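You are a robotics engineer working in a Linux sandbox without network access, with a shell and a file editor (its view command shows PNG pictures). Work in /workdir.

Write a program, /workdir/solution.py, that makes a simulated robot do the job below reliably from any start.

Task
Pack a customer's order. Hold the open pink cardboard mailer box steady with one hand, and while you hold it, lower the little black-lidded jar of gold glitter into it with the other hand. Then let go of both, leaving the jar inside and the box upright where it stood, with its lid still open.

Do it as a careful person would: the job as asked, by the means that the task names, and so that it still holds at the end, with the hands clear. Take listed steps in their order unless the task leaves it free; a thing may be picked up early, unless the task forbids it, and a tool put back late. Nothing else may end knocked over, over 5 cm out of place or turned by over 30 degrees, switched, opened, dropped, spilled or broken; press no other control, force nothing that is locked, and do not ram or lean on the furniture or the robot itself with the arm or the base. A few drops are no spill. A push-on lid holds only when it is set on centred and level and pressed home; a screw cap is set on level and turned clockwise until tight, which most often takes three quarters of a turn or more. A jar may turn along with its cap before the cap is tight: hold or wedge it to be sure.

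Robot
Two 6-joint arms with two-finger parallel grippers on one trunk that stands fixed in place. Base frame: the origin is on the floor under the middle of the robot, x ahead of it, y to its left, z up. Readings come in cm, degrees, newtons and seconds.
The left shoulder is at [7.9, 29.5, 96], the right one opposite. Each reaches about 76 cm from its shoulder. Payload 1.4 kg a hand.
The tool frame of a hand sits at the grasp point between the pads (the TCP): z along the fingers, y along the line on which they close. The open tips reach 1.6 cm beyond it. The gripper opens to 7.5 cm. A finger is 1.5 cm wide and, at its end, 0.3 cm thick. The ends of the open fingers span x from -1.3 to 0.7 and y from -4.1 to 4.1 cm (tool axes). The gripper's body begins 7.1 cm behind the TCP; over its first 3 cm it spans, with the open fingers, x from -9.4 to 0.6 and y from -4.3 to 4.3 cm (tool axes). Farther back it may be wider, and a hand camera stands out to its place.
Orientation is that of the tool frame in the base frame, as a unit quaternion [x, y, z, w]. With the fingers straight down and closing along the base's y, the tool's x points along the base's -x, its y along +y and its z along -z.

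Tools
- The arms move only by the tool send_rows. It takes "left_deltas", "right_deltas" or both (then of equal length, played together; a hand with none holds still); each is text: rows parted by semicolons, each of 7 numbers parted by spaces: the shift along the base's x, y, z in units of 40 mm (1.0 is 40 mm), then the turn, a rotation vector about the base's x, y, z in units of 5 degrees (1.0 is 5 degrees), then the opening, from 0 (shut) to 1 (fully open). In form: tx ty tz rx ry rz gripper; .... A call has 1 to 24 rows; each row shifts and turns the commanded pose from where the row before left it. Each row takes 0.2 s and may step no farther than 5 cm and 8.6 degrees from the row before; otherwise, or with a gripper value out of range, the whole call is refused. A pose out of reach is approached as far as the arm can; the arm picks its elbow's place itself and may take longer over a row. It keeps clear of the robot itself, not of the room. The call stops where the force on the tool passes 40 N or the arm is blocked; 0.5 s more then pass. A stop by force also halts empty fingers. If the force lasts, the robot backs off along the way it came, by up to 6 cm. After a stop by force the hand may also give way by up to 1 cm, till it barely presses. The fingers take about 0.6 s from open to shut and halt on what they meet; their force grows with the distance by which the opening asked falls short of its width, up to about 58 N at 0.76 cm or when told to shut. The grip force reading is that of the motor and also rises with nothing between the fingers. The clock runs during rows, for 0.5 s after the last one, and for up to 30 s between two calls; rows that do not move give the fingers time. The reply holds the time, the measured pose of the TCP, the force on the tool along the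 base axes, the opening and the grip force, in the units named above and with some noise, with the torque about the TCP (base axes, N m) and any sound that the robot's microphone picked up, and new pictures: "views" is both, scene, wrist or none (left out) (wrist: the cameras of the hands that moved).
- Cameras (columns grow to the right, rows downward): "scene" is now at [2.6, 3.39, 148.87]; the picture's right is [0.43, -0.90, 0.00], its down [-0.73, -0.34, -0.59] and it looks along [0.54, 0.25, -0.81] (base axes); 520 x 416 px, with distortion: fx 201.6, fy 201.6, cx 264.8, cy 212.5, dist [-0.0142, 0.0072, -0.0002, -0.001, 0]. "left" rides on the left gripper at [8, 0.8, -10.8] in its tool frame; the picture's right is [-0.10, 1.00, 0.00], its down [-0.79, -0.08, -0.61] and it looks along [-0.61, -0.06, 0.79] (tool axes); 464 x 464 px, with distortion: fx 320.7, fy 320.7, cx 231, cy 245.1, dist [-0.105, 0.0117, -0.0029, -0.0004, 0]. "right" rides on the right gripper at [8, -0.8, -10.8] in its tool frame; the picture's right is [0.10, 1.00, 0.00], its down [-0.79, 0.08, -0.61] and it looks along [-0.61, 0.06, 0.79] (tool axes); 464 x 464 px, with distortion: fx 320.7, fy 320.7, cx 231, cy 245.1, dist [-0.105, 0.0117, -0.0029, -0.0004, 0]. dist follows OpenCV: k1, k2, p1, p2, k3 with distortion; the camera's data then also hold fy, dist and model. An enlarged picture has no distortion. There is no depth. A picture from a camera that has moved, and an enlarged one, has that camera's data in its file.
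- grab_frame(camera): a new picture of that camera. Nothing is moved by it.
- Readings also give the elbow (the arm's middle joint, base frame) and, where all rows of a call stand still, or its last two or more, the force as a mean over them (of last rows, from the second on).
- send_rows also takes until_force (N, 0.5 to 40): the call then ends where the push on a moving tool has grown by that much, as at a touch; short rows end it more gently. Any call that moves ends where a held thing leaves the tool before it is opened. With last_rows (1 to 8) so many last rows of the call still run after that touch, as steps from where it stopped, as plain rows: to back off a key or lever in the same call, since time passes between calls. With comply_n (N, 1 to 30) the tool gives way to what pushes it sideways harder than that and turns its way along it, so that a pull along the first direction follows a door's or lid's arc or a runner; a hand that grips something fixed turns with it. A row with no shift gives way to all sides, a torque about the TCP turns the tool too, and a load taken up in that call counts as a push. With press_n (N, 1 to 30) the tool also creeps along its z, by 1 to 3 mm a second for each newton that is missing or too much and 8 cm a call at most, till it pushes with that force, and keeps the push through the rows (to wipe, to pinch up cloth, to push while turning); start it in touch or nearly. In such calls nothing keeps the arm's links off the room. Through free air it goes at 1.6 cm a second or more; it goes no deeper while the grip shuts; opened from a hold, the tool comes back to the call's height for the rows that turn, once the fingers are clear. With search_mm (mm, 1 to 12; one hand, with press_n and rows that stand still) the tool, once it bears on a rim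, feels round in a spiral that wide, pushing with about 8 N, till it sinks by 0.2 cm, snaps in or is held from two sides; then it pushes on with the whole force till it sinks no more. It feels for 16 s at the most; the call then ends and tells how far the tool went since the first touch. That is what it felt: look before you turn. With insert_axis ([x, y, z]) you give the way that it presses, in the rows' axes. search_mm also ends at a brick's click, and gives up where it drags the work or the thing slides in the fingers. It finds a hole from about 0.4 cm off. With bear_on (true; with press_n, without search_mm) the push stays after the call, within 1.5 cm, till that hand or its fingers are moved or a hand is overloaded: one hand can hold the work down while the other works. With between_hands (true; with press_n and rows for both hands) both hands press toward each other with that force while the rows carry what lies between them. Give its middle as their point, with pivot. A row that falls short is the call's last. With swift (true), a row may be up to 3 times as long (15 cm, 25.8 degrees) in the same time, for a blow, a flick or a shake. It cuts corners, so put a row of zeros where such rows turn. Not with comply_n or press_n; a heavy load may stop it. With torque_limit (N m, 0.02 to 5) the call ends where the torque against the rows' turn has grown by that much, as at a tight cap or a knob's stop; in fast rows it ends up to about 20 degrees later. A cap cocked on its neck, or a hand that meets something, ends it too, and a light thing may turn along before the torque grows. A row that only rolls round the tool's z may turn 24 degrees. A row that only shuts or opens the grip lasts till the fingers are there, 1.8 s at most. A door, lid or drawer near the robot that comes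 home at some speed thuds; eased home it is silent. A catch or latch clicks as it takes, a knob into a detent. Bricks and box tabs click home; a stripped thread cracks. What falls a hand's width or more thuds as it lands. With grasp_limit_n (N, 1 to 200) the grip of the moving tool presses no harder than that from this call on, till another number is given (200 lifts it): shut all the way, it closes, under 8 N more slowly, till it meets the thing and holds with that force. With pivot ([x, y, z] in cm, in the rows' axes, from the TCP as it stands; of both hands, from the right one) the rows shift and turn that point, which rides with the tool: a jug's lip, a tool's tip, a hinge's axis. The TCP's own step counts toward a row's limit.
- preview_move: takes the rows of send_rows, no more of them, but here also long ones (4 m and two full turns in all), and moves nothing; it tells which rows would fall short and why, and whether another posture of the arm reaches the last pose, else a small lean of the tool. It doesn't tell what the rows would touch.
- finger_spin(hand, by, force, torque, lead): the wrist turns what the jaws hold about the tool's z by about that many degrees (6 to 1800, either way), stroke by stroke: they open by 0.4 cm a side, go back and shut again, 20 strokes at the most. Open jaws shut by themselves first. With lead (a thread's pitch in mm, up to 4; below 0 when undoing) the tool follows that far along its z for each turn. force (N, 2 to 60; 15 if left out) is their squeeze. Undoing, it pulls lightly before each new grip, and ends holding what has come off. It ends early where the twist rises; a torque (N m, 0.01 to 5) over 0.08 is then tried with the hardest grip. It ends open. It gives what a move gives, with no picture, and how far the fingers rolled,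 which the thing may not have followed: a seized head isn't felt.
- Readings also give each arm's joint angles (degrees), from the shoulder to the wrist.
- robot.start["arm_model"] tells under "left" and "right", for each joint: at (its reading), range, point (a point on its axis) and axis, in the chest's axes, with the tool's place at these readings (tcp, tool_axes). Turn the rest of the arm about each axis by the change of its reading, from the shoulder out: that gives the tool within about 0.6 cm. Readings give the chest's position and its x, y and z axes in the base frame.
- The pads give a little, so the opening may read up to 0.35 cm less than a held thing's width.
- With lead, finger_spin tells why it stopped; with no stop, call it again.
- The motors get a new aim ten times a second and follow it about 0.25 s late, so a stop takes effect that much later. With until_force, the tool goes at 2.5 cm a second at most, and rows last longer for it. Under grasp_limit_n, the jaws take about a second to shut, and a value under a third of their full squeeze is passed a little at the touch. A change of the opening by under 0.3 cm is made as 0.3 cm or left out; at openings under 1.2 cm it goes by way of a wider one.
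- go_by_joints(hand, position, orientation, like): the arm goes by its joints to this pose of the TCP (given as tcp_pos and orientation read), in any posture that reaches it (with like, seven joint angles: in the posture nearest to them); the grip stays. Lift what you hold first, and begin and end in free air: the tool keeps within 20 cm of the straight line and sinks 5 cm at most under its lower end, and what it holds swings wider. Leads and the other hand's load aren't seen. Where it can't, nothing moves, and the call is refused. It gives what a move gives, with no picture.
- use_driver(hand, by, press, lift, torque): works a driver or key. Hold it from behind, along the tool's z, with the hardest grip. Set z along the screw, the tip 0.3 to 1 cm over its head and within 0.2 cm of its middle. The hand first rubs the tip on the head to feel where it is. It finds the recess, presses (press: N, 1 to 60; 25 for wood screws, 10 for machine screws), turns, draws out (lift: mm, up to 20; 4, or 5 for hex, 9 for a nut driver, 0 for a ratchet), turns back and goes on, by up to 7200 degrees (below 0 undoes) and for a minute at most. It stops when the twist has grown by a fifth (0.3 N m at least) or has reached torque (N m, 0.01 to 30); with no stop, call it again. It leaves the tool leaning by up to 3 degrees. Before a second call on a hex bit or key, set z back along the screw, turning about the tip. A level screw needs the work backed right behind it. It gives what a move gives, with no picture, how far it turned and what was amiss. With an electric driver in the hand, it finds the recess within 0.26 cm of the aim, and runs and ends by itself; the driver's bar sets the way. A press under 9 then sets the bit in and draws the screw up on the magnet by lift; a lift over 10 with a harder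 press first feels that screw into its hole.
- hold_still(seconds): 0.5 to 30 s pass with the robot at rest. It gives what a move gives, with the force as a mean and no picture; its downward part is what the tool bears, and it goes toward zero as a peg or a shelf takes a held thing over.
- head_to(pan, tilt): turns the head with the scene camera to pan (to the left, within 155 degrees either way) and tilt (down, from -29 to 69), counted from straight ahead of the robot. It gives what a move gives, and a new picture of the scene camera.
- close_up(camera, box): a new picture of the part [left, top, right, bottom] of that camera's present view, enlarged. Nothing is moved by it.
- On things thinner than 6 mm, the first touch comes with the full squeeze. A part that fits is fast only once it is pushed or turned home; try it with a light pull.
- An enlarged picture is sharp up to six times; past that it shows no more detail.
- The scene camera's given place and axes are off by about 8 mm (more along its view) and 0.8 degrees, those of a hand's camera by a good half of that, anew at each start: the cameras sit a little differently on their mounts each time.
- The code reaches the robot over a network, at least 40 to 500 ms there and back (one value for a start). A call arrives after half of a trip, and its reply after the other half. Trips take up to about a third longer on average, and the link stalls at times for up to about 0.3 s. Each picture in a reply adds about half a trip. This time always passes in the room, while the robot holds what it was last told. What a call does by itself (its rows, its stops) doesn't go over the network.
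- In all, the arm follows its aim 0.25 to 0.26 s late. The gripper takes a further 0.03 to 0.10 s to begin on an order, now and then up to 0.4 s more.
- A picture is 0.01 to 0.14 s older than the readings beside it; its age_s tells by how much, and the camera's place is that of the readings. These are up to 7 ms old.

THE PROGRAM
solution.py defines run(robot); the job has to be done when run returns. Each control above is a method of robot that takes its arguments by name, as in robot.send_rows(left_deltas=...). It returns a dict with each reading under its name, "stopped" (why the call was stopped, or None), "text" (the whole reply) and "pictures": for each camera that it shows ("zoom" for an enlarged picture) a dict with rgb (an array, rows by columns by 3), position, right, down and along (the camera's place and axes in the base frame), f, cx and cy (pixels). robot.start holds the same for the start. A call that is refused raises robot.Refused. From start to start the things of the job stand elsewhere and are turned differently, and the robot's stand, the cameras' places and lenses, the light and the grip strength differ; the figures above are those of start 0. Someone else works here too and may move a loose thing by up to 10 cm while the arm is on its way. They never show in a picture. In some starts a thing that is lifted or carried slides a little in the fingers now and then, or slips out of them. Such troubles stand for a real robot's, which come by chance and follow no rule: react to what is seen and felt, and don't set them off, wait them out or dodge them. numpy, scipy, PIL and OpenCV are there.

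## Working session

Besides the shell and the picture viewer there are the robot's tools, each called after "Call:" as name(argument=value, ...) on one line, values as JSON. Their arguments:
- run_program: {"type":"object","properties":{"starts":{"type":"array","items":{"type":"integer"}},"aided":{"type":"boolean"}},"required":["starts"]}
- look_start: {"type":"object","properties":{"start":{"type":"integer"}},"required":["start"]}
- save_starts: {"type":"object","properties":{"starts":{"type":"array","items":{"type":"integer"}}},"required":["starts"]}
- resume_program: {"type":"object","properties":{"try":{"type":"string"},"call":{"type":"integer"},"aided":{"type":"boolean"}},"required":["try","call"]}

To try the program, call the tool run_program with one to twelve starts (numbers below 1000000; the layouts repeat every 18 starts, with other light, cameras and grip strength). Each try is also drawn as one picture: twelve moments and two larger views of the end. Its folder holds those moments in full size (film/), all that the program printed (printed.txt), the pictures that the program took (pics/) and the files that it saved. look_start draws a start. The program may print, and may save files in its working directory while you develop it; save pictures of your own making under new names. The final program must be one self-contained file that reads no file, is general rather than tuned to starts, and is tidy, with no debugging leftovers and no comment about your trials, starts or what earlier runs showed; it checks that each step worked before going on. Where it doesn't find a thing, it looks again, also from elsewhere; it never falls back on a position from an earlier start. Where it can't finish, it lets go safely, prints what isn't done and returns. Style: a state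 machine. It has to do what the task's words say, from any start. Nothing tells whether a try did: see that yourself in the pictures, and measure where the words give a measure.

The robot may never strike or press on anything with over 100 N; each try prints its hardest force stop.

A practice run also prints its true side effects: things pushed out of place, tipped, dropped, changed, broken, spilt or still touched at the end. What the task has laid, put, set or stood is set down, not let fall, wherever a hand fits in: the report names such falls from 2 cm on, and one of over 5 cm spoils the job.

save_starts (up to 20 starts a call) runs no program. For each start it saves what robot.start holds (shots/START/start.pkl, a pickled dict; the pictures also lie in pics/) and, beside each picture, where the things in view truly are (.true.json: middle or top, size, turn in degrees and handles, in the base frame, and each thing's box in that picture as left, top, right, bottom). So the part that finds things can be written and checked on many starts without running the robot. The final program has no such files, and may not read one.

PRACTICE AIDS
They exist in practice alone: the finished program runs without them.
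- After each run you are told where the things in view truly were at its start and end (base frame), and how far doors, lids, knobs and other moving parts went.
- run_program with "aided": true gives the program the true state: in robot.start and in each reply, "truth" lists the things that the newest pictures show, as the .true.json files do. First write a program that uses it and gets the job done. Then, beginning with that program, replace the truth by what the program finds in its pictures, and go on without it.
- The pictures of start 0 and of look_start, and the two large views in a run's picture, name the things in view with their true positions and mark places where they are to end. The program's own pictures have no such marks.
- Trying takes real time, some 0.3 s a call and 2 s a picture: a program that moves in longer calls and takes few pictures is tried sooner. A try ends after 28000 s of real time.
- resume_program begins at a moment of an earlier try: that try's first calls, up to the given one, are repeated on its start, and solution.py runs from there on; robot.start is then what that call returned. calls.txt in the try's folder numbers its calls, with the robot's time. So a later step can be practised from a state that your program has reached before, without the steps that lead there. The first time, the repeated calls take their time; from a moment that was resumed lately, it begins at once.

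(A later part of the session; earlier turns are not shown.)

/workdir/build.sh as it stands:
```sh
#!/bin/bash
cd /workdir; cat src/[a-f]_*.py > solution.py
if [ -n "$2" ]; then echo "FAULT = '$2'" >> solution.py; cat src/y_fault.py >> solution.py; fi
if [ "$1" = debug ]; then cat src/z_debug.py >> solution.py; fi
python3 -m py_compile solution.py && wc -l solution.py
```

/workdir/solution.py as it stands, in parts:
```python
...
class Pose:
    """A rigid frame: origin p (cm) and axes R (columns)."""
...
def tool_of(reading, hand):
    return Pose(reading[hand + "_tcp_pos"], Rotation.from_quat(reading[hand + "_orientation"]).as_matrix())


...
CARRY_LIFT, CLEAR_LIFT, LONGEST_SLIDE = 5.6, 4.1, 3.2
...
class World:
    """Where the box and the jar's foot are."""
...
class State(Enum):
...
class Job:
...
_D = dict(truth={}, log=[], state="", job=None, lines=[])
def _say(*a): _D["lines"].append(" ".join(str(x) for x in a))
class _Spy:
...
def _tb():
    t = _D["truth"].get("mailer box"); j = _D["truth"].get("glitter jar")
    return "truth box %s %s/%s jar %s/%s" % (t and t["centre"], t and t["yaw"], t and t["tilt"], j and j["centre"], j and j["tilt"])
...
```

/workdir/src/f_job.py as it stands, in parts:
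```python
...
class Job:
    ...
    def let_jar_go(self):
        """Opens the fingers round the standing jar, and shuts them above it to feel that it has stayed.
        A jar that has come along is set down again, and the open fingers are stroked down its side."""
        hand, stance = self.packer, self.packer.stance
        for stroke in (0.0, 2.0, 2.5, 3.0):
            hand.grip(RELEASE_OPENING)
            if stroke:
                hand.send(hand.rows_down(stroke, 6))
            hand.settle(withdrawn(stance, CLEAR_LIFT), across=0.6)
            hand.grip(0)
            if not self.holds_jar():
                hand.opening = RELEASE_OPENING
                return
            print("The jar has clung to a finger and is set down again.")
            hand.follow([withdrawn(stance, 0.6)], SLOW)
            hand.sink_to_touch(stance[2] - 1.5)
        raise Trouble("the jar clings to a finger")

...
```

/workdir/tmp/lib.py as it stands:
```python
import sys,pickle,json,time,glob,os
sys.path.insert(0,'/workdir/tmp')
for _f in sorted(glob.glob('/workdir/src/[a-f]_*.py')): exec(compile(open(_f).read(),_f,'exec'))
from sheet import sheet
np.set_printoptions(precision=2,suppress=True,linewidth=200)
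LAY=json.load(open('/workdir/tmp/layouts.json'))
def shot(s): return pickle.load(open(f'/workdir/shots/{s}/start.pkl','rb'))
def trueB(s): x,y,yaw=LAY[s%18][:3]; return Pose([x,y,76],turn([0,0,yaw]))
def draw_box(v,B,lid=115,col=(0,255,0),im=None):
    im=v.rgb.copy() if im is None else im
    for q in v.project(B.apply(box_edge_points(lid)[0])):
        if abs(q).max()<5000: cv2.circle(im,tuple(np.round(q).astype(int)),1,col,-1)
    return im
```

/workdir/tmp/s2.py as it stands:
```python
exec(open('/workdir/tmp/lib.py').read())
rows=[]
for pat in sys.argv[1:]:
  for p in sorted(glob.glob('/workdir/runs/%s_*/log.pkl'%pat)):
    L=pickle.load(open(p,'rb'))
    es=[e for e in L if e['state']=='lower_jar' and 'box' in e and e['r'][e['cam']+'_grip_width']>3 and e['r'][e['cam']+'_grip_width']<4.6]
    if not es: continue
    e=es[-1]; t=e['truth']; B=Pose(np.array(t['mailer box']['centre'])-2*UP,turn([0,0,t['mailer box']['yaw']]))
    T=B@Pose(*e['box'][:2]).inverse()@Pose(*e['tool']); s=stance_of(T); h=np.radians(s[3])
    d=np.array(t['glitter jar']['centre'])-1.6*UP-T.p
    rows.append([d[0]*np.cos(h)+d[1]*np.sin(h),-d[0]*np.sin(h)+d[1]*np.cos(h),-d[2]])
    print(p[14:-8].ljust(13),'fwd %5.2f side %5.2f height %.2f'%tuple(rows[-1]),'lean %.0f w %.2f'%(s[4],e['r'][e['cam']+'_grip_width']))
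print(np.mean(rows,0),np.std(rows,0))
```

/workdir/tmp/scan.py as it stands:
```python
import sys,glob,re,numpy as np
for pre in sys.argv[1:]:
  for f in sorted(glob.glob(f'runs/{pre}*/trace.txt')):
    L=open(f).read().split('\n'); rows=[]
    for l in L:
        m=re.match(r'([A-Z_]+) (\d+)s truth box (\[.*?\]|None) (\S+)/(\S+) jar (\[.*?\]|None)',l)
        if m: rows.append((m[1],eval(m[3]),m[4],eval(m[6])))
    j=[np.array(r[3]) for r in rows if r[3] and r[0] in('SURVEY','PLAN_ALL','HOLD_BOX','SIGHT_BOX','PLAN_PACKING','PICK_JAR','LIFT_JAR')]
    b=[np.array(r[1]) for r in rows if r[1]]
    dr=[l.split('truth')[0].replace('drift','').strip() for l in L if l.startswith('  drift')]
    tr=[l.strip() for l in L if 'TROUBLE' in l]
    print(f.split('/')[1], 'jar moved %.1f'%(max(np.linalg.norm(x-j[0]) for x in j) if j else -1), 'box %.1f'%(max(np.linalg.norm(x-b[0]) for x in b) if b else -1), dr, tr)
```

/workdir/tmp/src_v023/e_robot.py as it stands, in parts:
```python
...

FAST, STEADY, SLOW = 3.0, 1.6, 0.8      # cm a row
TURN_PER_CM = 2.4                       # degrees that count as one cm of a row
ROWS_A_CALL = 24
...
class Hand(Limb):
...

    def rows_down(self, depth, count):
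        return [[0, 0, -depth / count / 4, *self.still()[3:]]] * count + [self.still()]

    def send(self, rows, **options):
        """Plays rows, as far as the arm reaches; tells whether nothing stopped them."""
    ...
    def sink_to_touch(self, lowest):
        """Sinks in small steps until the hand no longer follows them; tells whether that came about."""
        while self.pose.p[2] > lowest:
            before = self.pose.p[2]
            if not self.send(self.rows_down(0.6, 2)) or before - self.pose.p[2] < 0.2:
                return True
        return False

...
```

```bash
cd /workdir && python3 tmp/s2.py 027; for s in 136 169; do sed -n '/^LIFT_JAR/,/^RELEASE_BOX/p' runs/027_start$s/trace.txt | cut -c1-200; echo; done
```

```text
027_start136  fwd  0.45 side  0.03 height 2.09 lean 40 w 4.03
027_start154  fwd  0.73 side  0.03 height 2.07 lean 40 w 4.06
027_start169  fwd  0.42 side  0.05 height 1.83 lean 45 w 4.05
[0.53 0.04 1.99] [0.14 0.01 0.12]
LIFT_JAR 67s truth box [46.6, 10.0, 78.1] -69.0/1 jar [54.0, -8.1, 77.6]/0
  #35 69.2s r n=6 d=[0.  0.  5.6] r=[0. 0. 0.]  -> [53.14 -8.64 81.75] w=4.06 g=16 F=[-0. -1. -3.] 
  drift [0. 0.] truth box [46.6, 10.0, 78.1] -69.0/1 jar [53.4, -8.4, 81.6]/2
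CARRY_JAR 69s truth box [46.6, 10.0, 78.1] -69.0/1 jar [53.4, -8.4, 81.6]/2
  route gap 1.7 to [41.77  7.38 81.96 20.   40.    0.  ]
  #37 74.8s r n=23 d=[-10.08  17.06   1.56] r=[ 0.3 -1.7 -0.1]  -> [43.53  7.89 84.36] w=4.03 g=17 F=[-3. -4. -0.] 
  drift [0.13 0.  ] truth box [46.6, 10.0, 78.1] -69.0/1 jar [43.8, 8.0, 84.0]/2
LOWER_JAR 75s truth box [46.6, 10.0, 78.1] -69.0/1 jar [43.8, 8.0, 84.0]/2
  fit l True ov 0.97 ed 78 db 0.17 d [ 0.05 -0.01 -0.14] [0.5 0.3 0.4] bias [-0.89 -1.47 -1.87] [0.1 0.8 1.5] cam [-0.27 -0.16 -0.01] 0.90 at [4.59 7.61 4.17]
  fit r True ov 0.99 ed 95 db 0.06 d [ 0.05 -0.15 -0.33] [ 0.8  0.1 -0.5] bias [-1.29 -1.04 -1.35] [-0.4 -0.5 -4.5] cam [ 0.15 -0.14  0.33] 0.83 at [ 0.92 -3.89  8.4 ]
  #41 76.8s r n=4 d=[-0.52  0.69 -0.54] r=[-0.6  1.1  1.2]  -> [43.14  8.74 83.96] w=4.03 g=17 F=[-3. -4.  1.] 
  #42 78.6s r n=6 d=[-0.13 -0.16 -2.89] r=[-0.5  0.2 -0.4]  -> [43.1   8.91 81.51] w=4.03 g=17 F=[ 0. -0.  1.] 
  fit r True ov 0.99 ed 121 db 0.02 d [0.02 0.04 0.02] [-0.1  0.1  0.3] bias [-1.25 -1.2  -1.68] [-0.7 -0.7 -3.7] cam [ 0.15 -0.14  0.33] 0.83 at [-0.22 -3.89  5.59]
  #44 80.7s r n=6 d=[-0.11 -0.37 -2.54] r=[ 0.1 -0.2 -0.7]  -> [42.87  8.69 78.92] w=4.03 g=17 F=[1. 1. 2.] 
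  #45 81.8s r n=3 d=[ 0.   0.  -0.6] r=[0. 0. 0.]  -> [42.94  8.78 78.49] w=4.03 g=17 F=[-0. -0.  2.] 
  #46 83.0s r n=3 d=[ 0.   0.  -0.6] r=[0. 0. 0.]  -> [43.04  8.89 78.43] w=4.03 g=17 F=[-1. -2.  4.] 
RELEASE_JAR 83s truth box [46.6, 10.0, 78.0] -69.0/0 jar [43.3, 9.0, 78.1]/3
  #47 84.1s r n=1 d=[0. 0. 0.] r=[0. 0. 0.]  -> [43.09  8.72 78.04] w=5.33 g=0 F=[1. 2. 3.] 
  #48 86.3s r n=8 d=[-0.05  0.17  4.49] r=[ 0.3 -0.1  0.3]  -> [42.54  8.36 80.47] w=5.33 g=0 F=[ 0. -1. -4.] 
  #49 87.9s r n=5 d=[0.5  0.53 2.06] r=[ 1.6 -1.1  0.2]  -> [43.1   8.97 82.56] w=5.33 g=0 F=[-1.  0. -2.] 
  #50 91.9s r n=1 d=[0. 0. 0.] r=[0. 0. 0.]  -> [43.1   9.13 82.86] w=0.00 g=3 F=[-2. -0. -0.] 
  #51 93.3s r n=4 d=[0.   0.   1.03] r=[0. 0. 0.]  -> [43.03  9.07 83.68] w=5.27 g=0 F=[ 1.  0. -2.] 
  route gap 2.3 to [37.67  6.37 89.17 20.49 48.66  0.52]
  #52 96.1s r n=5 d=[-4.14 -1.55  7.14] r=[ 3.  -7.7 -0.1]  -> [39.23  7.82 91.46] w=5.27 g=0 F=[ 4.  5. -1.] 
RELEASE_BOX 96s truth box [46.5, 10.0, 78.0] -69.0/0 jar [43.2, 9.1, 78.0]/0

LIFT_JAR 52s truth box [56.4, 12.0, 78.1] -11.0/1 jar [59.0, -8.0, 77.6]/0
  #33 54.6s r n=6 d=[0.  0.  5.6] r=[0. 0. 0.]  -> [58.62 -8.17 81.55] w=4.05 g=16 F=[ 0. -0. -2.] 
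  drift [0. 0.] truth box [56.4, 12.0, 78.1] -11.0/1 jar [58.4, -8.1, 81.6]/1
CARRY_JAR 55s truth box [56.4, 12.0, 78.1] -11.0/1 jar [58.4, -8.1, 81.6]/1
  route gap 1.0 to [56.16  6.76 83.31 70.   45.    0.  ]
  #35 59.4s r n=14 d=[-2.4  16.41  1.55] r=[ 0.4 -2.   0.1]  -> [56.87  8.3  85.  ] w=4.05 g=16 F=[-1. -1.  2.] 
  drift [0. 0.] truth box [56.4, 12.0, 78.1] -11.0/1 jar [56.6, 8.4, 84.9]/2
LOWER_JAR 59s truth box [56.4, 12.0, 78.1] -11.0/1 jar [56.6, 8.4, 84.9]/2
  fit l True ov 0.98 ed 53 db 0.16 d [ 0.05  0.06 -0.1 ] [ 0.6  0.6 -0.5] bias [ 0.22 -1.19  0.45] [-0.  -2.  -0.4] cam [-0.15  0.03  0.34] 0.89 at [4.65 7.42 2.77]
  fit r True ov 0.99 ed 69 db 0.04 d [ 0.28 -0.36 -0.36] [-0.1  0.2  0.5] bias [-0.06 -1.48  0.21] [ 0.2 -1.4  1.7] cam [-0.44  0.39  0.51] 0.78 at [ 0.91 -3.97  8.99]
  #39 61.6s r n=4 d=[-0.93  0.3  -1.11] r=[-0.4  1.3  0.3]  -> [55.92  8.56 83.45] w=4.05 g=17 F=[-5. -4. -0.] 
  #40 63.3s r n=5 d=[ 0.02  0.04 -2.31] r=[ 0.6 -0.1 -0.4]  -> [55.99  8.71 81.65] w=4.05 g=16 F=[-1. -0.  1.] 
  fit r True ov 0.98 ed 111 db 0.02 d [0.05 0.07 0.09] [-0.4  0.1 -0.2] bias [ 0.22 -1.84 -0.15] [-0.3 -1.2  1.4] cam [-0.44  0.39  0.51] 0.78 at [ 0.   -3.68  5.73]
  #42 65.5s r n=6 d=[-0.1  -0.17 -2.93] r=[0.  0.4 0.1]  -> [55.83  8.61 78.8 ] w=4.05 g=16 F=[ 0. -1.  1.] 
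  #43 66.7s r n=3 d=[ 0.   0.  -0.6] r=[0. 0. 0.]  -> [55.83  8.55 78.24] w=4.05 g=16 F=[0. 0. 2.] 
  #44 68.0s r n=3 d=[ 0.   0.  -0.6] r=[0. 0. 0.]  -> [55.99  8.73 78.14] w=4.05 g=16 F=[-2. -0.  3.] 
RELEASE_JAR 68s truth box [56.4, 12.0, 78.1] -11.0/1 jar [55.7, 8.8, 78.1]/2
  #45 69.0s r n=1 d=[0. 0. 0.] r=[0. 0. 0.]  -> [55.89  8.75 77.92] w=5.34 g=0 F=[-4. -3.  2.] 
  #46 71.3s r n=8 d=[ 0.1  -0.02  4.32] r=[ 0.1 -0.2  0. ]  -> [55.63  8.44 79.67] w=5.34 g=0 F=[ 1.  0. -3.] 
  #47 73.1s r n=6 d=[0.36 0.29 2.57] r=[ 1.2 -1.9  0. ]  -> [55.99  8.74 82.57] w=5.34 g=0 F=[ 6.  4. -2.] 
  #48 74.4s r n=3 d=[ 0.   -0.01 -0.33] r=[-0.2  0.2 -0.1]  -> [55.95  8.72 82.54] w=5.34 g=0 F=[-2. -2. -3.] 
  #49 78.4s r n=1 d=[0. 0. 0.] r=[0. 0. 0.]  -> [55.96  8.74 82.62] w=0.00 g=2 F=[11.  7. -2.] 
  #50 79.8s r n=4 d=[0.   0.   1.28] r=[0. 0. 0.]  -> [55.93  8.73 83.28] w=5.34 g=0 F=[ 2.  0. -2.] 
  route gap 1.6 to [54.74  2.94 90.74 70.13 45.76 -0.42]
  #51 82.3s r n=5 d=[-1.46 -4.02  7.53] r=[ 0.3 -0.4 -0. ]  -> [54.9   5.05 91.54] w=5.34 g=0 F=[6. 3. 1.] 
RELEASE_BOX 82s truth box [56.3, 12.0, 78.1] -11.0/1 jar [55.7, 8.8, 78.1]/1
```

```bash
cd /workdir && ls shots | tr '\n' ' '; for r in 023_start136 023_start154 011_start102; do echo $r; grep -B12 "^RELEASE_JAR" runs/$r/trace.txt | grep -E "fit|#" | tail -5 | cut -c1-200; grep -E "scene box|plan " runs/$r/trace.txt | head -3 | cut -c1-200; done
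```

```text
0 1 10 11 12 13 14 15 16 17 2 3 4 5 6 7 8 9 023_start136
  #39 73.0s r n=6 d=[-0.03 -0.1  -2.79] r=[-0.2  0.  -0.3]  -> [43.19  9.54 81.3 ] w=4.03 g=16 F=[1. 1. 2.] 
  fit r True ov 0.99 ed 118 db 0.03 d [-0.   -0.03 -0.01] [-0.1  0.2  0.4] bias [-1.35 -1.56 -1.61] [-1.2 -0.7 -5.4] cam [ 0.15 -0.14  0.33] 0.83 at [-0.38 -3.83  5.41]
  #41 74.8s r n=5 d=[ 0.02 -0.07 -2.33] r=[ 0.2 -0.3 -0.3]  -> [43.15  9.5  79.02] w=4.03 g=17 F=[-0. -1.  2.] 
  #42 76.0s r n=3 d=[ 0.   0.  -0.6] r=[0. 0. 0.]  -> [43.27  9.58 78.45] w=4.03 g=16 F=[-0.  0.  2.] 
  #43 77.2s r n=3 d=[ 0.   0.  -0.6] r=[0. 0. 0.]  -> [43.44  9.8  78.4 ] w=4.03 g=16 F=[-0. -1.  3.] 
  scene box (array([45.39,  8.81, 74.23]), np.float64(-68.2), np.float64(116.0), np.float64(0.99), 183)
  plan 0.89 left hold [4.69 7.51 3.79] [-113.2   50.    14. ] pick [52.74 -9.02 76.53 20.   40.    0.  ] place [ 0.   -4.    2.65] [20. 40.  0.]
  plan 0.26 left hold [4.68 7.71 3.63] [-105.65   50.72   14.23] pick [52.74 -9.02 76.53 20.   40.    0.  ] place [-0.   -4.    2.65] [20. 40.  0.]
023_start154
  #40 77.2s r n=6 d=[ 0.02 -0.2  -2.95] r=[-0.2  0.1 -0. ]  -> [42.51  8.43 81.43] w=4.03 g=18 F=[ 0. -0.  2.] 
  fit r True ov 0.98 ed 125 db 0.03 d [0.01 0.07 0.01] [-0.   0.3  0.1] bias [-1.17 -1.44 -0.26] [-2.4 -0.6 -3.7] cam [-0.11  0.47 -0.24] 0.85 at [-0.18 -4.63  5.43]
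  #42 79.1s r n=5 d=[ 0.02 -0.17 -2.31] r=[ 0.2 -0.3 -0. ]  -> [42.61  8.25 79.08] w=4.03 g=16 F=[0. 1. 1.] 
  #43 80.4s r n=3 d=[ 0.   0.  -0.6] r=[0. 0. 0.]  -> [42.59  8.24 78.55] w=4.03 g=17 F=[0. 1. 2.] 
  #44 81.6s r n=3 d=[ 0.   0.  -0.6] r=[0. 0. 0.]  -> [42.81  8.55 78.55] w=4.03 g=17 F=[-2. -1.  3.] 
  scene box (array([45.43,  8.54, 75.69]), np.float64(-68.9), np.float64(115.7), np.float64(0.98), 178)
  plan 0.90 left hold [4.7  7.62 3.79] [-113.91   40.     14.  ] pick [52.37 -9.37 77.99 20.   40.    0.  ] place [ 0.   -4.6   2.65] [20. 40.  0.]
  plan 0.36 left hold [4.7  7.61 3.96] [-113.85   40.03   14.44] pick [52.37 -9.37 77.99 20.   40.    0.  ] place [ 0.   -4.6   2.65] [20. 40.  0.]
011_start102
  fit r True ov 0.96 ed 100 db 0.04 d [0.04 0.   0.21] [-0.3  0.3  0.1] bias [ 0.73 -0.82  1.66] [-0.4  0.4 -0.7] cam [-0.11 -0.13  0.94] 0.86 at [ 0.24 -4.16  8.12]
  #34 59.3s r n=6 d=[-0.23  0.07 -3.08] r=[ 0.5 -0.  -0. ]  -> [38.01 -0.43 81.95] w=4.00 g=22 F=[2. 1. 1.] 
  fit r True ov 0.92 ed 117 db 0.02 d [0.   0.05 0.05] [-0.1 -0.2  0.1] bias [ 0.77 -0.82  1.87] [-0.7  0.6 -0.6] cam [-0.11 -0.13  0.94] 0.86 at [ 0.3  -4.    5.95]
  #36 61.5s r n=6 d=[-0.28 -0.13 -3.13] r=[-0.3  1.5 -0. ]  -> [37.73 -0.64 78.71] w=4.00 g=22 F=[-2. -2.  1.] 
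  #37 62.8s r n=3 d=[ 0.   0.  -0.6] r=[0. 0. 0.]  -> [37.78 -0.52 78.56] w=4.00 g=23 F=[-2. -1.  4.] 
  scene box (array([37.67,  2.69, 77.83]), np.float64(6.9), np.float64(115.8), np.float64(0.98), 147)
  plan 0.45 left hold [-2.7   7.86  3.5 ] [  6.88 -20.  ] pick [ 49.45  -8.42  80.14 110.    40.  ] place [ 0.   -4.    2.65] [100.  40.]
  plan 0.25 left hold [-3.02  7.85  3.43] [  6.79 -20.  ] pick [ 49.45  -8.42  80.14 110.    40.  ] place [-0.   -4.    2.65] [100.  40.]
```

```bash
cd /workdir && cat > tmp/exp/resume_release.py <<'EOF'

def run(robot):
    import json
    cfg = json.load(open("/workdir/tmp/exp/cfg.json"))
    spy = _Spy(robot); s0 = _pickle.load(open("/workdir/shots/%d/start.pkl" % cfg["layout"], "rb"))
    spy.start = s0
    job = _D["job"] = Job(spy); job.rig.reading = robot.start
    L = _pickle.load(open("/workdir/runs/%s/log.pkl" % cfg["run"], "rb"))
    for hand in (job.holder, job.packer):
        e = [e for e in L if e["n"] <= cfg["call"] and e["cam"] == hand.name and "tool" in e][-1]
        read = tool_of(e["r"], hand.name); hand.shift = e["tool"][0] - read.p; hand.twist = read.R.T @ e["tool"][1]; hand.opening = 0
        W = e["world"]
    job.world = World(Pose(W[0], W[1]), 115, W[2]); job.box_stood = job.world.box; job.jar_set_down = job.box_touched = True
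    job.survey = lambda: State.RELEASE_JAR
    try: job.run()
    finally:
        _say("END %.0fs" % job.rig.reading["clock"], _tb())
        open("trace.txt", "w").write("\n".join(_D["lines"]) + "\n"); _pickle.dump(_D["log"], open("log.pkl", "wb"))
EOF
cat tmp/exp/resume_release.py >> solution.py; echo '{"layout":10,"run":"023_start136","call":43}' > tmp/exp/cfg.json
```

```text
(no output)
```

Call:
resume_program(try="023_start136", call=43, aided=true)

```text
start 136: the program ran to its end; ended at 125 s after 25 calls; force stops 0; side effects: none; picture: runs/028_start136/film.png
truly, at the start (base frame, cm): mailer box middle [46.4, 9.8, 78.0], turned -68.0 degrees; glitter jar middle [54.0, -8.0, 77.6], turned -90.0 degrees; mailer lid middle [43.4, 17.3, 85.9], turned to 115.0 degrees (shut 0.0, open 115.0); lid middle [54.0, -8.0, 79.1], turned -90.0 degrees
truly, at the end (base frame, cm): mailer box middle [46.6, 10.4, 78.0], turned -71.0 degrees; glitter jar middle [44.6, 10.5, 78.0], turned -79.0 degrees; mailer lid middle [44.0, 18.0, 85.9], turned to 115.0 degrees (shut 0.0, open 115.0)
truly, parts that move: mailer lid turns from 0 (shut) to 115 (open) degrees: 115 at the start, 115 to 115 on the way, 115 at the end; blue pouch zip turns from 0 (shut) to 70 (open) degrees: -0 at the start, -0 to -0 on the way, -0 at the end
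The jar has clung to a finger and is set down again.
Done: the jar is in the box, which stands open where it stood.
```

```bash
cd /workdir && cut -c1-200 runs/028_start136/trace.txt; echo '{"layout":10,"run":"023_start154","call":44}' > tmp/exp/cfg.json
```

```text
RELEASE_JAR 77s truth box [46.7, 10.4, 78.0] -71.0/0 jar [43.8, 10.0, 78.1]/2
  #1 78.3s r n=1 d=[0. 0. 0.] r=[0. 0. 0.]  -> [43.48  9.92 78.46] w=5.33 g=0 F=[ 0. -1.  3.] 
  #2 80.5s r n=8 d=[-0.04 -0.1   4.08] r=[-0.2  0.2  0.1]  -> [42.69  8.91 79.96] w=5.33 g=0 F=[ 1. -0. -2.] 
  #3 82.3s r n=6 d=[0.75 0.91 2.58] r=[ 2.3 -1.7  0.1]  -> [43.49  9.87 82.63] w=5.33 g=0 F=[ 0. -1. -2.] 
  #4 83.9s r n=1 d=[0. 0. 0.] r=[0. 0. 0.]  -> [43.52  9.87 82.65] w=4.06 g=16 F=[-0.  0.  0.] 
  #5 85.8s r n=7 d=[-0.08 -0.05 -3.61] r=[0.3 0.1 0.1]  -> [43.87 10.27 80.8 ] w=4.06 g=16 F=[0. 1. 3.] 
  #6 87.0s r n=3 d=[ 0.   0.  -0.6] r=[0. 0. 0.]  -> [43.84 10.3  80.31] w=4.06 g=16 F=[ 0. -0.  3.] 
  #7 88.2s r n=3 d=[ 0.   0.  -0.6] r=[0. 0. 0.]  -> [43.85 10.29 79.63] w=4.06 g=16 F=[0. 0. 1.] 
  #8 89.4s r n=3 d=[ 0.   0.  -0.6] r=[0. 0. 0.]  -> [43.85 10.34 79.11] w=4.06 g=16 F=[1. 0. 2.] 
  #9 90.6s r n=3 d=[ 0.   0.  -0.6] r=[0. 0. 0.]  -> [43.83 10.32 78.49] w=4.06 g=16 F=[-0. -2.  2.] 
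  #10 91.8s r n=3 d=[ 0.   0.  -0.6] r=[0. 0. 0.]  -> [43.94 10.4  78.45] w=4.06 g=17 F=[-1. -2.  4.] 
  #11 92.8s r n=1 d=[0. 0. 0.] r=[0. 0. 0.]  -> [44.03 10.53 78.53] w=5.36 g=0 F=[-1. -1.  3.] 
  #12 94.8s r n=7 d=[ 0.  0. -2.] r=[0. 0. 0.]  -> [44.63 10.85 78.  ] w=5.33 g=0 F=[-4. -6.  7.] 
  #13 97.2s r n=9 d=[-1.19 -1.03  4.54] r=[-2.9  3.3  0.6]  -> [42.58  8.86 78.9 ] w=5.36 g=0 F=[ 2.  2. -2.] 
  #14 99.2s r n=7 d=[0.86 0.96 3.64] r=[ 2.2 -2.1 -0.2]  -> [43.19  9.74 82.35] w=5.36 g=0 F=[ 0. -1. -2.] 
  #15 102.9s r n=1 d=[0. 0. 0.] r=[0. 0. 0.]  -> [43.32  9.95 82.83] w=0.00 g=0 F=[ 2.  3. -2.] 
  #16 104.3s r n=4 d=[0.   0.   1.05] r=[0. 0. 0.]  -> [43.17  9.76 83.21] w=5.33 g=0 F=[ 0.  0. -2.] 
  route gap 2.1 to [37.71  6.77 89.17 19.75 48.22  1.04]
  #17 107.0s r n=5 d=[-4.04 -1.39  7.62] r=[ 3.1 -7.9 -0.1]  -> [39.54  8.77 91.52] w=5.33 g=0 F=[ 3.  4. -0.] 
RELEASE_BOX 107s truth box [46.6, 10.4, 78.0] -71.0/0 jar [44.6, 10.5, 78.0]/0
  #18 108.0s l n=1 d=[0. 0. 0.] r=[0. 0. 0.]  -> [55.29  8.95 79.59] w=5.64 g=0 F=[ 6. -1. -1.] 
  #19 110.2s l n=8 d=[0.   0.   4.53] r=[0. 0. 0.]  -> [54.84  9.08 82.85] w=5.64 g=0 F=[-0. -0. -2.] 
  route gap 2.3 to [  53.97    9.15   84.21 -105.21   30.7    13.68]
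  #20 112.5s l n=5 d=[0.26 1.51 3.25] r=[18.5 -6.6  4.4]  -> [55.53 10.63 86.62] w=5.64 g=0 F=[14. -2. -0.] 
CHECK 112s truth box [46.6, 10.4, 78.0] -71.0/0 jar [44.6, 10.5, 78.0]/0
  route gap 2.7 to [ 26. -44. 100. -20.  10.   0.]
  #21 117.1s r n=20 d=[-12.1  -51.16  10.14] r=[ -1.5  37.8 -39.3]  -> [ 27.28 -42.32 102.05] w=7.50 g=0 F=[-2.  2. -2.] 
  route gap 2.9 to [ 26.  44. 100.  20.  10.   0.]
  #22 122.8s l n=24 d=[-28.33  34.81  15.29] r=[ -3.6  31.4 126.7]  -> [ 27.14  45.3  102.55] w=7.50 g=0 F=[-2. -2. -3.] 
  scene box (array([45.55,  9.4 , 74.29]), np.float64(-71.0), np.float64(115.7), np.float64(0.98), 194)
  jar True [43.55  9.54 74.63] from [43.55  9.9  74.64] sh 1.00 dk 0.85 g 0.34 db 0.12
END 124s truth box [46.6, 10.4, 78.0] -71.0/0 jar [44.6, 10.5, 78.0]/0
```

Call:
resume_program(try="023_start154", call=44, aided=true)

```text
start 154: the program ran to its end; ended at 133 s after 26 calls; force stops 0; side effects: none; picture: runs/029_start154/film.png
truly, at the start (base frame, cm): mailer box middle [46.4, 9.8, 78.0], turned -68.0 degrees; glitter jar middle [54.0, -8.0, 77.6], turned -90.0 degrees; mailer lid middle [43.4, 17.3, 85.9], turned to 115.0 degrees (shut 0.0, open 115.0); lid middle [54.0, -8.0, 79.1], turned -90.0 degrees; kitchen scale tare button middle [67.4, 10.5, 77.9], slid to -0.0 (shut 0.0, open 0.2)
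truly, at the end (base frame, cm): mailer box middle [46.7, 10.0, 78.0], turned -68.0 degrees; glitter jar middle [44.1, 9.5, 78.0], turned -87.0 degrees; mailer lid middle [43.8, 17.4, 85.9], turned to 114.1 degrees (shut 0.0, open 115.0)
truly, parts that move: mailer lid turns from 0 (shut) to 115 (open) degrees: 115 at the start, 114.1 to 115 on the way, 114.1 at the end; kitchen scale tare button slides from 0 (shut) to 2 (open) mm: -0 at the start, -0 to -0 on the way, -0 at the end; blue pouch zip turns from 0 (shut) to 70 (open) degrees: -0 at the start, -0 to -0 on the way, -0 at the end
The jar has clung to a finger and is set down again.
Done: the jar is in the box, which stands open where it stood.
```

```bash
cd /workdir && cut -c1-200 runs/029_start154/trace.txt
```

```text
RELEASE_JAR 82s truth box [46.6, 9.8, 78.1] -69.0/1 jar [43.1, 8.9, 78.2]/2
  #1 82.8s r n=1 d=[0. 0. 0.] r=[0. 0. 0.]  -> [42.87  8.61 78.52] w=5.32 g=0 F=[ 0. -0.  3.] 
  #2 85.1s r n=8 d=[-0.09 -0.06  4.12] r=[-0.3  0.2  0. ]  -> [42.1   7.72 80.28] w=5.32 g=0 F=[-0. -1. -3.] 
  #3 86.9s r n=6 d=[0.68 0.83 2.36] r=[ 2.1 -1.8 -0.1]  -> [42.87  8.49 82.62] w=5.32 g=0 F=[ 0. -1. -2.] 
  #4 88.8s r n=1 d=[0. 0. 0.] r=[0. 0. 0.]  -> [42.89  8.49 82.64] w=4.06 g=16 F=[-1.  0.  0.] 
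  #5 90.8s r n=7 d=[-0.11  0.06 -3.5 ] r=[ 0.4 -0.1  0. ]  -> [43.13  9.   80.79] w=4.06 g=16 F=[-1.  0.  2.] 
  #6 92.1s r n=3 d=[ 0.   0.  -0.6] r=[0. 0. 0.]  -> [43.13  8.97 80.28] w=4.06 g=16 F=[ 0. -0.  1.] 
  #7 93.3s r n=3 d=[ 0.   0.  -0.6] r=[0. 0. 0.]  -> [43.11  8.9  79.62] w=4.06 g=16 F=[-2. -2.  1.] 
  #8 94.5s r n=3 d=[ 0.   0.  -0.6] r=[0. 0. 0.]  -> [43.17  9.02 79.14] w=4.06 g=16 F=[-0. -0.  3.] 
  #9 95.8s r n=3 d=[ 0.   0.  -0.6] r=[0. 0. 0.]  -> [43.27  9.   78.63] w=4.06 g=16 F=[3. 4. 2.] 
  #10 97.1s r n=3 d=[ 0.   0.  -0.6] r=[0. 0. 0.]  -> [43.33  9.18 78.57] w=4.06 g=16 F=[-1. -0.  4.] 
  #11 97.9s r n=1 d=[0. 0. 0.] r=[0. 0. 0.]  -> [43.32  9.32 78.56] w=5.35 g=0 F=[-3. -3.  4.] 
  #12 100.0s r n=7 d=[ 0.  0. -2.] r=[0. 0. 0.]  -> [43.74  9.73 77.97] w=5.32 g=0 F=[-4. -4.  8.] 
  #13 102.4s r n=9 d=[-0.96 -1.18  4.67] r=[-3.  3.  0.]  -> [41.9   7.39 79.04] w=5.35 g=0 F=[-0.  1. -2.] 
  #14 104.5s r n=7 d=[0.88 1.16 3.6 ] r=[ 3.  -2.1 -0.1]  -> [42.8   8.54 82.53] w=5.35 g=0 F=[-1. -0. -3.] 
  #15 108.5s r n=1 d=[0. 0. 0.] r=[0. 0. 0.]  -> [42.78  8.62 82.81] w=0.00 g=0 F=[-0. -2. -2.] 
  #16 110.0s r n=4 d=[0.  0.  1.2] r=[0. 0. 0.]  -> [42.79  8.69 83.75] w=5.35 g=0 F=[-1. -0. -2.] 
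  route gap 1.8 to [39.48  6.36 88.47 20.43 48.56  0.77]
  #17 112.7s r n=4 d=[-2.11 -0.88  5.05] r=[ 2.9 -7.6 -0.1]  -> [40.98  7.96 89.33] w=5.35 g=0 F=[ 3.  4. -1.] 
RELEASE_BOX 113s truth box [46.7, 10.0, 78.1] -68.0/1 jar [44.1, 9.5, 78.1]/1
  #18 113.7s l n=1 d=[0. 0. 0.] r=[0. 0. 0.]  -> [55.41  8.58 80.36] w=5.63 g=0 F=[-0.  1. -1.] 
  #19 115.8s l n=7 d=[0.   0.   3.71] r=[0. 0. 0.]  -> [55.4   8.61 83.3 ] w=5.63 g=0 F=[ 1. -0. -2.] 
  route gap 2.5 to [  54.66    8.97   86.22 -113.7    39.78   14.19]
  #20 118.4s l n=4 d=[0.26 1.95 3.3 ] r=[-0.  -0.4  0. ]  -> [55.65 10.3  86.85] w=5.63 g=0 F=[-0. -1. -2.] 
CHECK 118s truth box [46.7, 10.0, 78.0] -68.0/0 jar [44.1, 9.5, 78.0]/0
  route gap 2.7 to [ 26. -44. 100. -20.  10.   0.]
  #21 123.1s r n=20 d=[-13.75 -50.51  10.99] r=[ -1.5  38.1 -40. ]  -> [ 27.07 -42.53 100.64] w=7.45 g=0 F=[-1.  2. -4.] 
  route gap 2.8 to [ 26.  44. 100.  20.  10.   0.]
  #22 128.8s l n=24 d=[-26.45  33.31  13.67] r=[  3.7  33.7 132.4]  -> [ 29.79  43.64 101.75] w=7.50 g=0 F=[4. 1. 1.] 
  #23 130.0s l n=3 d=[-2.2   2.02 -0.21] r=[-0.8  1.1  3.5]  -> [ 27.42  45.75 101.49] w=7.50 g=0 F=[4. 2. 1.] 
  scene box (array([45.82,  8.76, 75.56]), np.float64(-68.9), np.float64(115.0), np.float64(0.98), 167)
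  jar True [43.24  8.25 75.9 ] from [43.32  8.76 75.91] sh 1.00 dk 0.99 g 0.33 db 0.12
END 131s truth box [46.7, 10.0, 78.0] -68.0/0 jar [44.1, 9.5, 78.0]/0
```

```bash
cd /workdir && cat > tmp/sub.py <<'EOF'
def sub(path, old, new):
    path = '/workdir/src/' + path
    s = open(path).read(); assert s.count(old) == 1, (path, old, s.count(old)); open(path, 'w').write(s.replace(old, new))
EOF
python3 - <<'EOF'
exec(open('/workdir/tmp/sub.py').read())
sub('e_robot.py', '''    def rows_down(self, depth, count):
        return''', '''    def rows_down(self, depth):
        count = max(round(abs(depth) / CREEP), 1)
        return''')
sub('e_robot.py', "self.rows_down(0.6, 2)", "self.rows_down(2 * CREEP)")
sub('e_robot.py', "FAST, STEADY, SLOW = 3.0, 1.6, 0.8      # cm a row\nTURN_PER_CM = 2.4                       #", "FAST, STEADY, SLOW, CREEP = 3.0, 1.6, 0.8, 0.3      # cm a row\nTURN_PER_CM = 2.4                                   #")
sub('f_job.py', '''            if stroke:
                hand.send(hand.rows_down(stroke, 6))
''', '''            hand.send(hand.rows_down(stroke) + hand.rows_down(-stroke - CLEAR_LIFT))
''')
EOF
./build.sh debug
```

```text
1448 solution.py
```

Call:
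run_program(starts=[216,217,218,219,220,221,222,223,224,225,226,227], aided=true)

```text
start 216: the program ran to its end; ended at 98 s after 57 calls; force stops 0; side effects: none; picture: runs/030_start216/film.png
truly, at the start (base frame, cm): mailer box middle [38.0, 14.9, 78.0], turned -172.0 degrees; glitter jar middle [49.0, -8.0, 77.6], turned -90.0 degrees; mailer lid middle [46.0, 16.0, 85.9], turned to 115.0 degrees (shut 0.0, open 115.0); lid middle [49.0, -8.0, 79.1], turned -90.0 degrees
truly, at the end (base frame, cm): mailer box middle [38.0, 15.1, 78.0], turned -173.0 degrees; glitter jar middle [38.3, 12.0, 78.0], turned -85.0 degrees; mailer lid middle [46.0, 16.1, 85.9], turned to 115.0 degrees (shut 0.0, open 115.0); lid middle [38.3, 12.0, 79.5], turned -85.0 degrees
truly, parts that move: mailer lid turns from 0 (shut) to 115 (open) degrees: 115 at the start, 115 to 115 on the way, 115 at the end; kitchen scale tare button slides from 0 (shut) to 2 (open) mm: -0 at the start, -0 to -0 on the way, -0 at the end; blue pouch zip turns from 0 (shut) to 70 (open) degrees: -0 at the start, -0 to -0 on the way, -0 at the end
Done: the jar is in the box, which stands open where it stood.

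start 217: the program ran to its end; ended at 107 s after 58 calls; force stops 0; side effects: none; picture: runs/030_start217/film.png
truly, at the start (base frame, cm): mailer box middle [45.9, 10.2, 78.0], turned 145.0 degrees; glitter jar middle [54.0, -8.0, 77.6], turned -90.0 degrees; mailer lid middle [52.5, 5.6, 85.9], turned to 115.0 degrees (shut 0.0, open 115.0); lid middle [54.0, -8.0, 79.1], turned -90.0 degrees
truly, at the end (base frame, cm): mailer box middle [46.0, 10.2, 78.0], turned 145.0 degrees; glitter jar middle [44.0, 7.5, 78.0], turned -130.0 degrees; lid middle [44.0, 7.5, 79.5], turned -130.0 degrees
truly, parts that move: mailer lid turns from 0 (shut) to 115 (open) degrees: 115 at the start, 115 to 115 on the way, 115 at the end; kitchen scale tare button slides from 0 (shut) to 2 (open) mm: -0 at the start, -0 to -0 on the way, -0 at the end; blue pouch zip turns from 0 (shut) to 70 (open) degrees: -0 at the start, -0 to -0 on the way, -0 at the end
Done: the jar is in the box, which stands open where it stood.

start 218: the program ran to its end; ended at 125 s after 56 calls; force stops 0; side effects: none; picture: runs/030_start218/film.png
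truly, at the start (base frame, cm): mailer box middle [42.2, 13.4, 78.0], turned -113.0 degrees; glitter jar middle [49.0, -8.0, 77.6], turned -90.0 degrees; mailer lid middle [45.3, 20.8, 85.9], turned to 115.0 degrees (shut 0.0, open 115.0); lid middle [49.0, -8.0, 79.1], turned -90.0 degrees; kitchen scale tare button middle [62.4, 10.5, 77.9], slid to -0.0 (shut 0.0, open 0.2)
truly, at the end (base frame, cm): mailer box middle [42.3, 13.0, 78.0], turned -115.0 degrees; glitter jar middle [45.2, 13.4, 78.0], turned -90.0 degrees; mailer lid middle [45.7, 20.3, 85.9], turned to 115.0 degrees (shut 0.0, open 115.0); lid middle [45.2, 13.4, 79.5], turned -90.0 degrees
truly, parts that move: mailer lid turns from 0 (shut) to 115 (open) degrees: 115 at the start, 115 to 115 on the way, 115 at the end; kitchen scale tare button slides from 0 (shut) to 2 (open) mm: -0 at the start, -0 to -0 on the way, -0 at the end; blue pouch zip turns from 0 (shut) to 70 (open) degrees: -0 at the start, -0 to -0 on the way, -0 at the end
Done: the jar is in the box, which stands open where it stood.

start 219: the program ran to its end; ended at 109 s after 58 calls; force stops 0; side effects: none; picture: runs/030_start219/film.png
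truly, at the start (base frame, cm): mailer box middle [50.6, 14.1, 78.0], turned -56.0 degrees; glitter jar middle [59.0, -13.0, 77.6], turned -90.0 degrees; lid middle [59.0, -13.0, 79.1], turned -90.0 degrees; mailer lid middle [46.0, 20.8, 85.9], turned to 115.0 degrees (shut 0.0, open 115.0)
truly, at the end (base frame, cm): mailer box middle [50.8, 14.4, 78.0], turned -57.0 degrees; glitter jar middle [48.2, 12.9, 78.0], turned -91.0 degrees; mailer lid middle [46.4, 21.2, 85.9], turned to 115.0 degrees (shut 0.0, open 115.0); lid middle [48.2, 12.9, 79.5], turned -91.0 degrees
truly, parts that move: mailer lid turns from 0 (shut) to 115 (open) degrees: 115 at the start, 114.8 to 115 on the way, 115 at the end; kitchen scale tare button slides from 0 (shut) to 2 (open) mm: -0 at the start, -0 to -0 on the way, -0 at the end; blue pouch zip turns from 0 (shut) to 70 (open) degrees: -0 at the start, -0 to -0 on the way, -0 at the end
Done: the jar is in the box, which stands open where it stood.

start 220: the program ran to its end; ended at 107 s after 62 calls; force stops 0; side effects: none; picture: runs/030_start220/film.png
truly, at the start (base frame, cm): mailer box middle [44.6, 13.9, 78.0], turned 21.0 degrees; glitter jar middle [54.0, -8.0, 77.6], turned -90.0 degrees; mailer lid middle [37.0, 11.0, 85.9], turned to 115.0 degrees (shut 0.0, open 115.0); lid middle [54.0, -8.0, 79.1], turned -90.0 degrees; kitchen scale tare button middle [67.4, 10.5, 77.9], slid to -0.0 (shut 0.0, open 0.2)
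truly, at the end (base frame, cm): mailer box middle [44.6, 14.0, 78.0], turned 21.0 degrees; glitter jar middle [46.0, 10.8, 78.0], turned -79.0 degrees; mailer lid middle [37.1, 11.1, 85.9], turned to 115.0 degrees (shut 0.0, open 115.0); lid middle [46.0, 10.8, 79.5], turned -79.0 degrees
truly, parts that move: mailer lid turns from 0 (shut) to 115 (open) degrees: 115 at the start, 115 to 115 on the way, 115 at the end; kitchen scale tare button slides from 0 (shut) to 2 (open) mm: -0 at the start, -0 to -0 on the way, -0 at the end; blue pouch zip turns from 0 (shut) to 70 (open) degrees: -0 at the start, -0 to -0 on the way, -0 at the end
Done: the jar is in the box, which stands open where it stood.

start 221: the program ran to its end; ended at 109 s after 59 calls; force stops 0; side effects: none; picture: runs/030_start221/film.png
truly, at the start (base frame, cm): mailer box middle [43.2, 10.8, 78.0], turned 171.0 degrees; glitter jar middle [54.0, -3.0, 77.6], turned -90.0 degrees; mailer lid middle [51.2, 9.6, 85.9], turned to 115.0 degrees (shut 0.0, open 115.0); lid middle [54.0, -3.0, 79.1], turned -90.0 degrees
truly, at the end (base frame, cm): mailer box middle [43.3, 10.8, 78.0], turned 171.0 degrees; glitter jar middle [42.7, 7.6, 78.0], turned -101.0 degrees; lid middle [42.7, 7.6, 79.5], turned -101.0 degrees; mailer lid middle [51.3, 9.6, 85.9], turned to 115.0 degrees (shut 0.0, open 115.0)
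truly, parts that move: mailer lid turns from 0 (shut) to 115 (open) degrees: 115 at the start, 115 to 115 on the way, 115 at the end; kitchen scale tare button slides from 0 (shut) to 2 (open) mm: -0 at the start, -0 to -0 on the way, -0 at the end; blue pouch zip turns from 0 (shut) to 70 (open) degrees: -0 at the start, -0 to -0 on the way, -0 at the end
Done: the jar is in the box, which stands open where it stood.

start 222: the program ran to its end; ended at 110 s after 57 calls; force stops 0; side effects: none; picture: runs/030_start222/film.png
truly, at the start (base frame, cm): mailer box middle [53.5, 20.2, 78.0], turned 156.0 degrees; glitter jar middle [54.0, -8.0, 77.6], turned -90.0 degrees; mailer lid middle [60.9, 16.9, 85.9], turned to 115.0 degrees (shut 0.0, open 115.0); lid middle [54.0, -8.0, 79.1], turned -90.0 degrees; kitchen scale tare button middle [67.4, 10.5, 77.9], slid to -0.0 (shut 0.0, open 0.2)
truly, at the end (base frame, cm): mailer box middle [53.5, 20.1, 78.0], turned 156.0 degrees; glitter jar middle [52.4, 17.3, 78.0], turned -90.0 degrees; lid middle [52.4, 17.3, 79.5], turned -90.0 degrees
truly, parts that move: mailer lid turns from 0 (shut) to 115 (open) degrees: 115 at the start, 115 to 115 on the way, 115 at the end; kitchen scale tare button slides from 0 (shut) to 2 (open) mm: -0 at the start, -0 to -0 on the way, -0 at the end; blue pouch zip turns from 0 (shut) to 70 (open) degrees: -0 at the start, -0 to -0 on the way, -0 at the end
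Done: the jar is in the box, which stands open where it stood.

start 223: the program ran to its end; ended at 98 s after 60 calls; force stops 0; side effects: none; picture: runs/030_start223/film.png
truly, at the start (base frame, cm): mailer box middle [56.5, 11.5, 78.0], turned -10.0 degrees; glitter jar middle [59.0, -8.0, 77.6], turned -90.0 degrees; mailer lid middle [48.5, 12.9, 85.9], turned to 115.0 degrees (shut 0.0, open 115.0); lid middle [59.0, -8.0, 79.1], turned -90.0 degrees
truly, at the end (base frame, cm): mailer box middle [56.9, 10.9, 78.0], turned -6.0 degrees; glitter jar middle [58.2, 8.4, 78.0], turned -91.0 degrees; mailer lid middle [48.9, 11.8, 85.9], turned to 115.0 degrees (shut 0.0, open 115.0)
truly, parts that move: mailer lid turns from 0 (shut) to 115 (open) degrees: 115 at the start, 114.9 to 115 on the way, 115 at the end; kitchen scale tare button slides from 0 (shut) to 2 (open) mm: -0 at the start, -0 to -0 on the way, -0 at the end; blue pouch zip turns from 0 (shut) to 70 (open) degrees: -0 at the start, -0 to -0 on the way, -0 at the end
Done: the jar is in the box, which stands open where it stood.

start 224: the program ran to its end; ended at 96 s after 57 calls; force stops 0; side effects: none; picture: runs/030_start224/film.png
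truly, at the start (base frame, cm): mailer box middle [46.1, 9.7, 78.0], turned 26.0 degrees; glitter jar middle [54.0, -8.0, 77.6], turned -90.0 degrees; mailer lid middle [38.8, 6.2, 85.9], turned to 115.0 degrees (shut 0.0, open 115.0); lid middle [54.0, -8.0, 79.1], turned -90.0 degrees; kitchen scale tare button middle [67.4, 10.5, 77.9], slid to -0.0 (shut 0.0, open 0.2)
truly, at the end (base frame, cm): mailer box middle [46.1, 9.9, 78.0], turned 26.0 degrees; glitter jar middle [48.1, 6.7, 78.0], turned -71.0 degrees; mailer lid middle [38.9, 6.3, 85.9], turned to 115.0 degrees (shut 0.0, open 115.0)
truly, parts that move: mailer lid turns from 0 (shut) to 115 (open) degrees: 115 at the start, 115 to 115 on the way, 115 at the end; kitchen scale tare button slides from 0 (shut) to 2 (open) mm: -0 at the start, -0 to -0 on the way, -0 at the end; blue pouch zip turns from 0 (shut) to 70 (open) degrees: -0 at the start, -0 to -0 on the way, -0 at the end
Done: the jar is in the box, which stands open where it stood.

start 225: the program ran to its end; ended at 115 s after 57 calls; force stops 0; side effects: none; picture: runs/030_start225/film.png
truly, at the start (base frame, cm): mailer box middle [38.5, 7.2, 78.0], turned -9.0 degrees; glitter jar middle [49.0, -13.0, 77.6], turned -90.0 degrees; mailer lid middle [30.5, 8.5, 85.9], turned to 115.0 degrees (shut 0.0, open 115.0); lid middle [49.0, -13.0, 79.1], turned -90.0 degrees; kitchen scale tare button middle [62.4, 5.5, 77.9], slid to -0.0 (shut 0.0, open 0.2)
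truly, at the end (base frame, cm): mailer box middle [38.5, 7.3, 78.0], turned -9.0 degrees; glitter jar middle [38.0, 4.4, 78.0], turned -91.0 degrees; mailer lid middle [30.6, 8.5, 85.9], turned to 115.0 degrees (shut 0.0, open 115.0)
truly, parts that move: mailer lid turns from 0 (shut) to 115 (open) degrees: 115 at the start, 115 to 115 on the way, 115 at the end; kitchen scale tare button slides from 0 (shut) to 2 (open) mm: -0 at the start, -0 to -0 on the way, -0 at the end; blue pouch zip turns from 0 (shut) to 70 (open) degrees: -0 at the start, -0 to -0 on the way, -0 at the end
Done: the jar is in the box, which stands open where it stood.

start 226: the program ran to its end; ended at 128 s after 57 calls; force stops 0; side effects: none; picture: runs/030_start226/film.png
truly, at the start (base frame, cm): mailer box middle [46.4, 9.8, 78.0], turned -68.0 degrees; glitter jar middle [54.0, -8.0, 77.6], turned -90.0 degrees; mailer lid middle [43.4, 17.3, 85.9], turned to 115.0 degrees (shut 0.0, open 115.0); lid middle [54.0, -8.0, 79.1], turned -90.0 degrees; kitchen scale tare button middle [67.4, 10.5, 77.9], slid to -0.0 (shut 0.0, open 0.2)
truly, at the end (base frame, cm): mailer box middle [46.4, 10.9, 78.0], turned -74.0 degrees; glitter jar middle [43.7, 10.1, 78.0], turned -98.0 degrees; mailer lid middle [44.1, 18.6, 85.9], turned to 114.7 degrees (shut 0.0, open 115.0); lid middle [43.7, 10.1, 79.5], turned -98.0 degrees
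truly, parts that move: mailer lid turns from 0 (shut) to 115 (open) degrees: 115 at the start, 114.7 to 115 on the way, 114.7 at the end; kitchen scale tare button slides from 0 (shut) to 2 (open) mm: -0 at the start, -0 to -0 on the way, -0 at the end; blue pouch zip turns from 0 (shut) to 70 (open) degrees: -0 at the start, -0 to -0 on the way, -0 at the end
Done: the jar is in the box, which stands open where it stood.

start 227: the program ran to its end; ended at 130 s after 66 calls; force stops 0; side effects: none; picture: runs/030_start227/film.png
truly, at the start (base frame, cm): mailer box middle [48.1, 16.4, 78.0], turned -140.0 degrees; glitter jar middle [54.0, -3.0, 77.6], turned -90.0 degrees; mailer lid middle [54.3, 21.6, 85.9], turned to 115.0 degrees (shut 0.0, open 115.0); lid middle [54.0, -3.0, 79.1], turned -90.0 degrees; kitchen scale tare button middle [67.4, 15.5, 77.9], slid to -0.0 (shut 0.0, open 0.2)
truly, at the end (base frame, cm): mailer box middle [48.1, 16.4, 78.0], turned -140.0 degrees; glitter jar middle [51.3, 16.5, 78.0], turned -90.0 degrees; mailer lid middle [54.3, 21.6, 85.9], turned to 115.0 degrees (shut 0.0, open 115.0); lid middle [51.3, 16.5, 79.5], turned -90.0 degrees
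truly, parts that move: mailer lid turns from 0 (shut) to 115 (open) degrees: 115 at the start, 115 to 115 on the way, 115 at the end; kitchen scale tare button slides from 0 (shut) to 2 (open) mm: -0 at the start, -0 to -0 on the way, -0 at the end; blue pouch zip turns from 0 (shut) to 70 (open) degrees: -0 at the start, -0 to -0 on the way, -0 at the end
Done: the jar is in the box, which stands open where it stood.
```

```bash
cd /workdir && python3 tmp/s2.py 030; python3 tmp/scan.py 030 | cut -c1-220; cp -r src tmp/src_v030; ./build.sh debug drop
```

```text
030_start216  fwd  1.10 side  0.03 height 2.58 lean 40 w 4.00
030_start217  fwd  0.15 side  0.03 height 2.24 lean 40 w 3.97
030_start218  fwd  0.53 side  0.04 height 2.06 lean 36 w 4.06
030_start219  fwd  0.47 side -0.05 height 2.63 lean 45 w 4.03
030_start220  fwd  0.44 side  0.04 height 2.46 lean 35 w 4.02
030_start221  fwd  0.39 side  0.09 height 2.36 lean 45 w 4.01
030_start222  fwd  0.56 side -0.04 height 2.36 lean 45 w 4.03
030_start223  fwd  0.69 side  0.07 height 2.34 lean 45 w 4.03
030_start224  fwd  0.28 side  0.07 height 2.66 lean 35 w 4.02
030_start225  fwd  0.88 side -0.03 height 2.43 lean 41 w 4.03
030_start226  fwd  0.61 side  0.01 height 2.55 lean 45 w 4.03
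030_start227  fwd  0.72 side -0.06 height 2.50 lean 40 w 4.03
[0.57 0.02 2.43] [0.25 0.05 0.16]
030_start216 jar moved 0.1 box 0.2 ['[0. 0.]', '[0. 0.]'] []
030_start217 jar moved 0.2 box 0.1 ['[0. 0.]', '[0.09 0.  ]'] []
030_start218 jar moved 0.0 box 0.5 ['[0. 0.]', '[0. 0.]'] []
030_start219 jar moved 0.2 box 1.2 ['[0. 0.]', '[0. 0.]'] []
030_start220 jar moved 0.1 box 0.1 ['[0. 0.]', '[0. 0.]'] []
030_start221 jar moved 0.2 box 0.1 ['[0. 0.]', '[0. 0.]'] []
030_start222 jar moved 0.1 box 0.1 ['[0. 0.]', '[0. 0.]'] []
030_start223 jar moved 0.0 box 0.7 ['[0. 0.]', '[0. 0.]'] []
030_start224 jar moved 0.2 box 0.2 ['[0. 0.]', '[0. 0.]'] []
030_start225 jar moved 0.1 box 0.1 ['[0. 0.]', '[0. 0.]'] []
030_start226 jar moved 0.1 box 1.1 ['[0. 0.]', '[0. 0.]'] []
030_start227 jar moved 0.0 box 0.0 ['[0. 0.]', '[0. 0.]'] []
1478 solution.py
```

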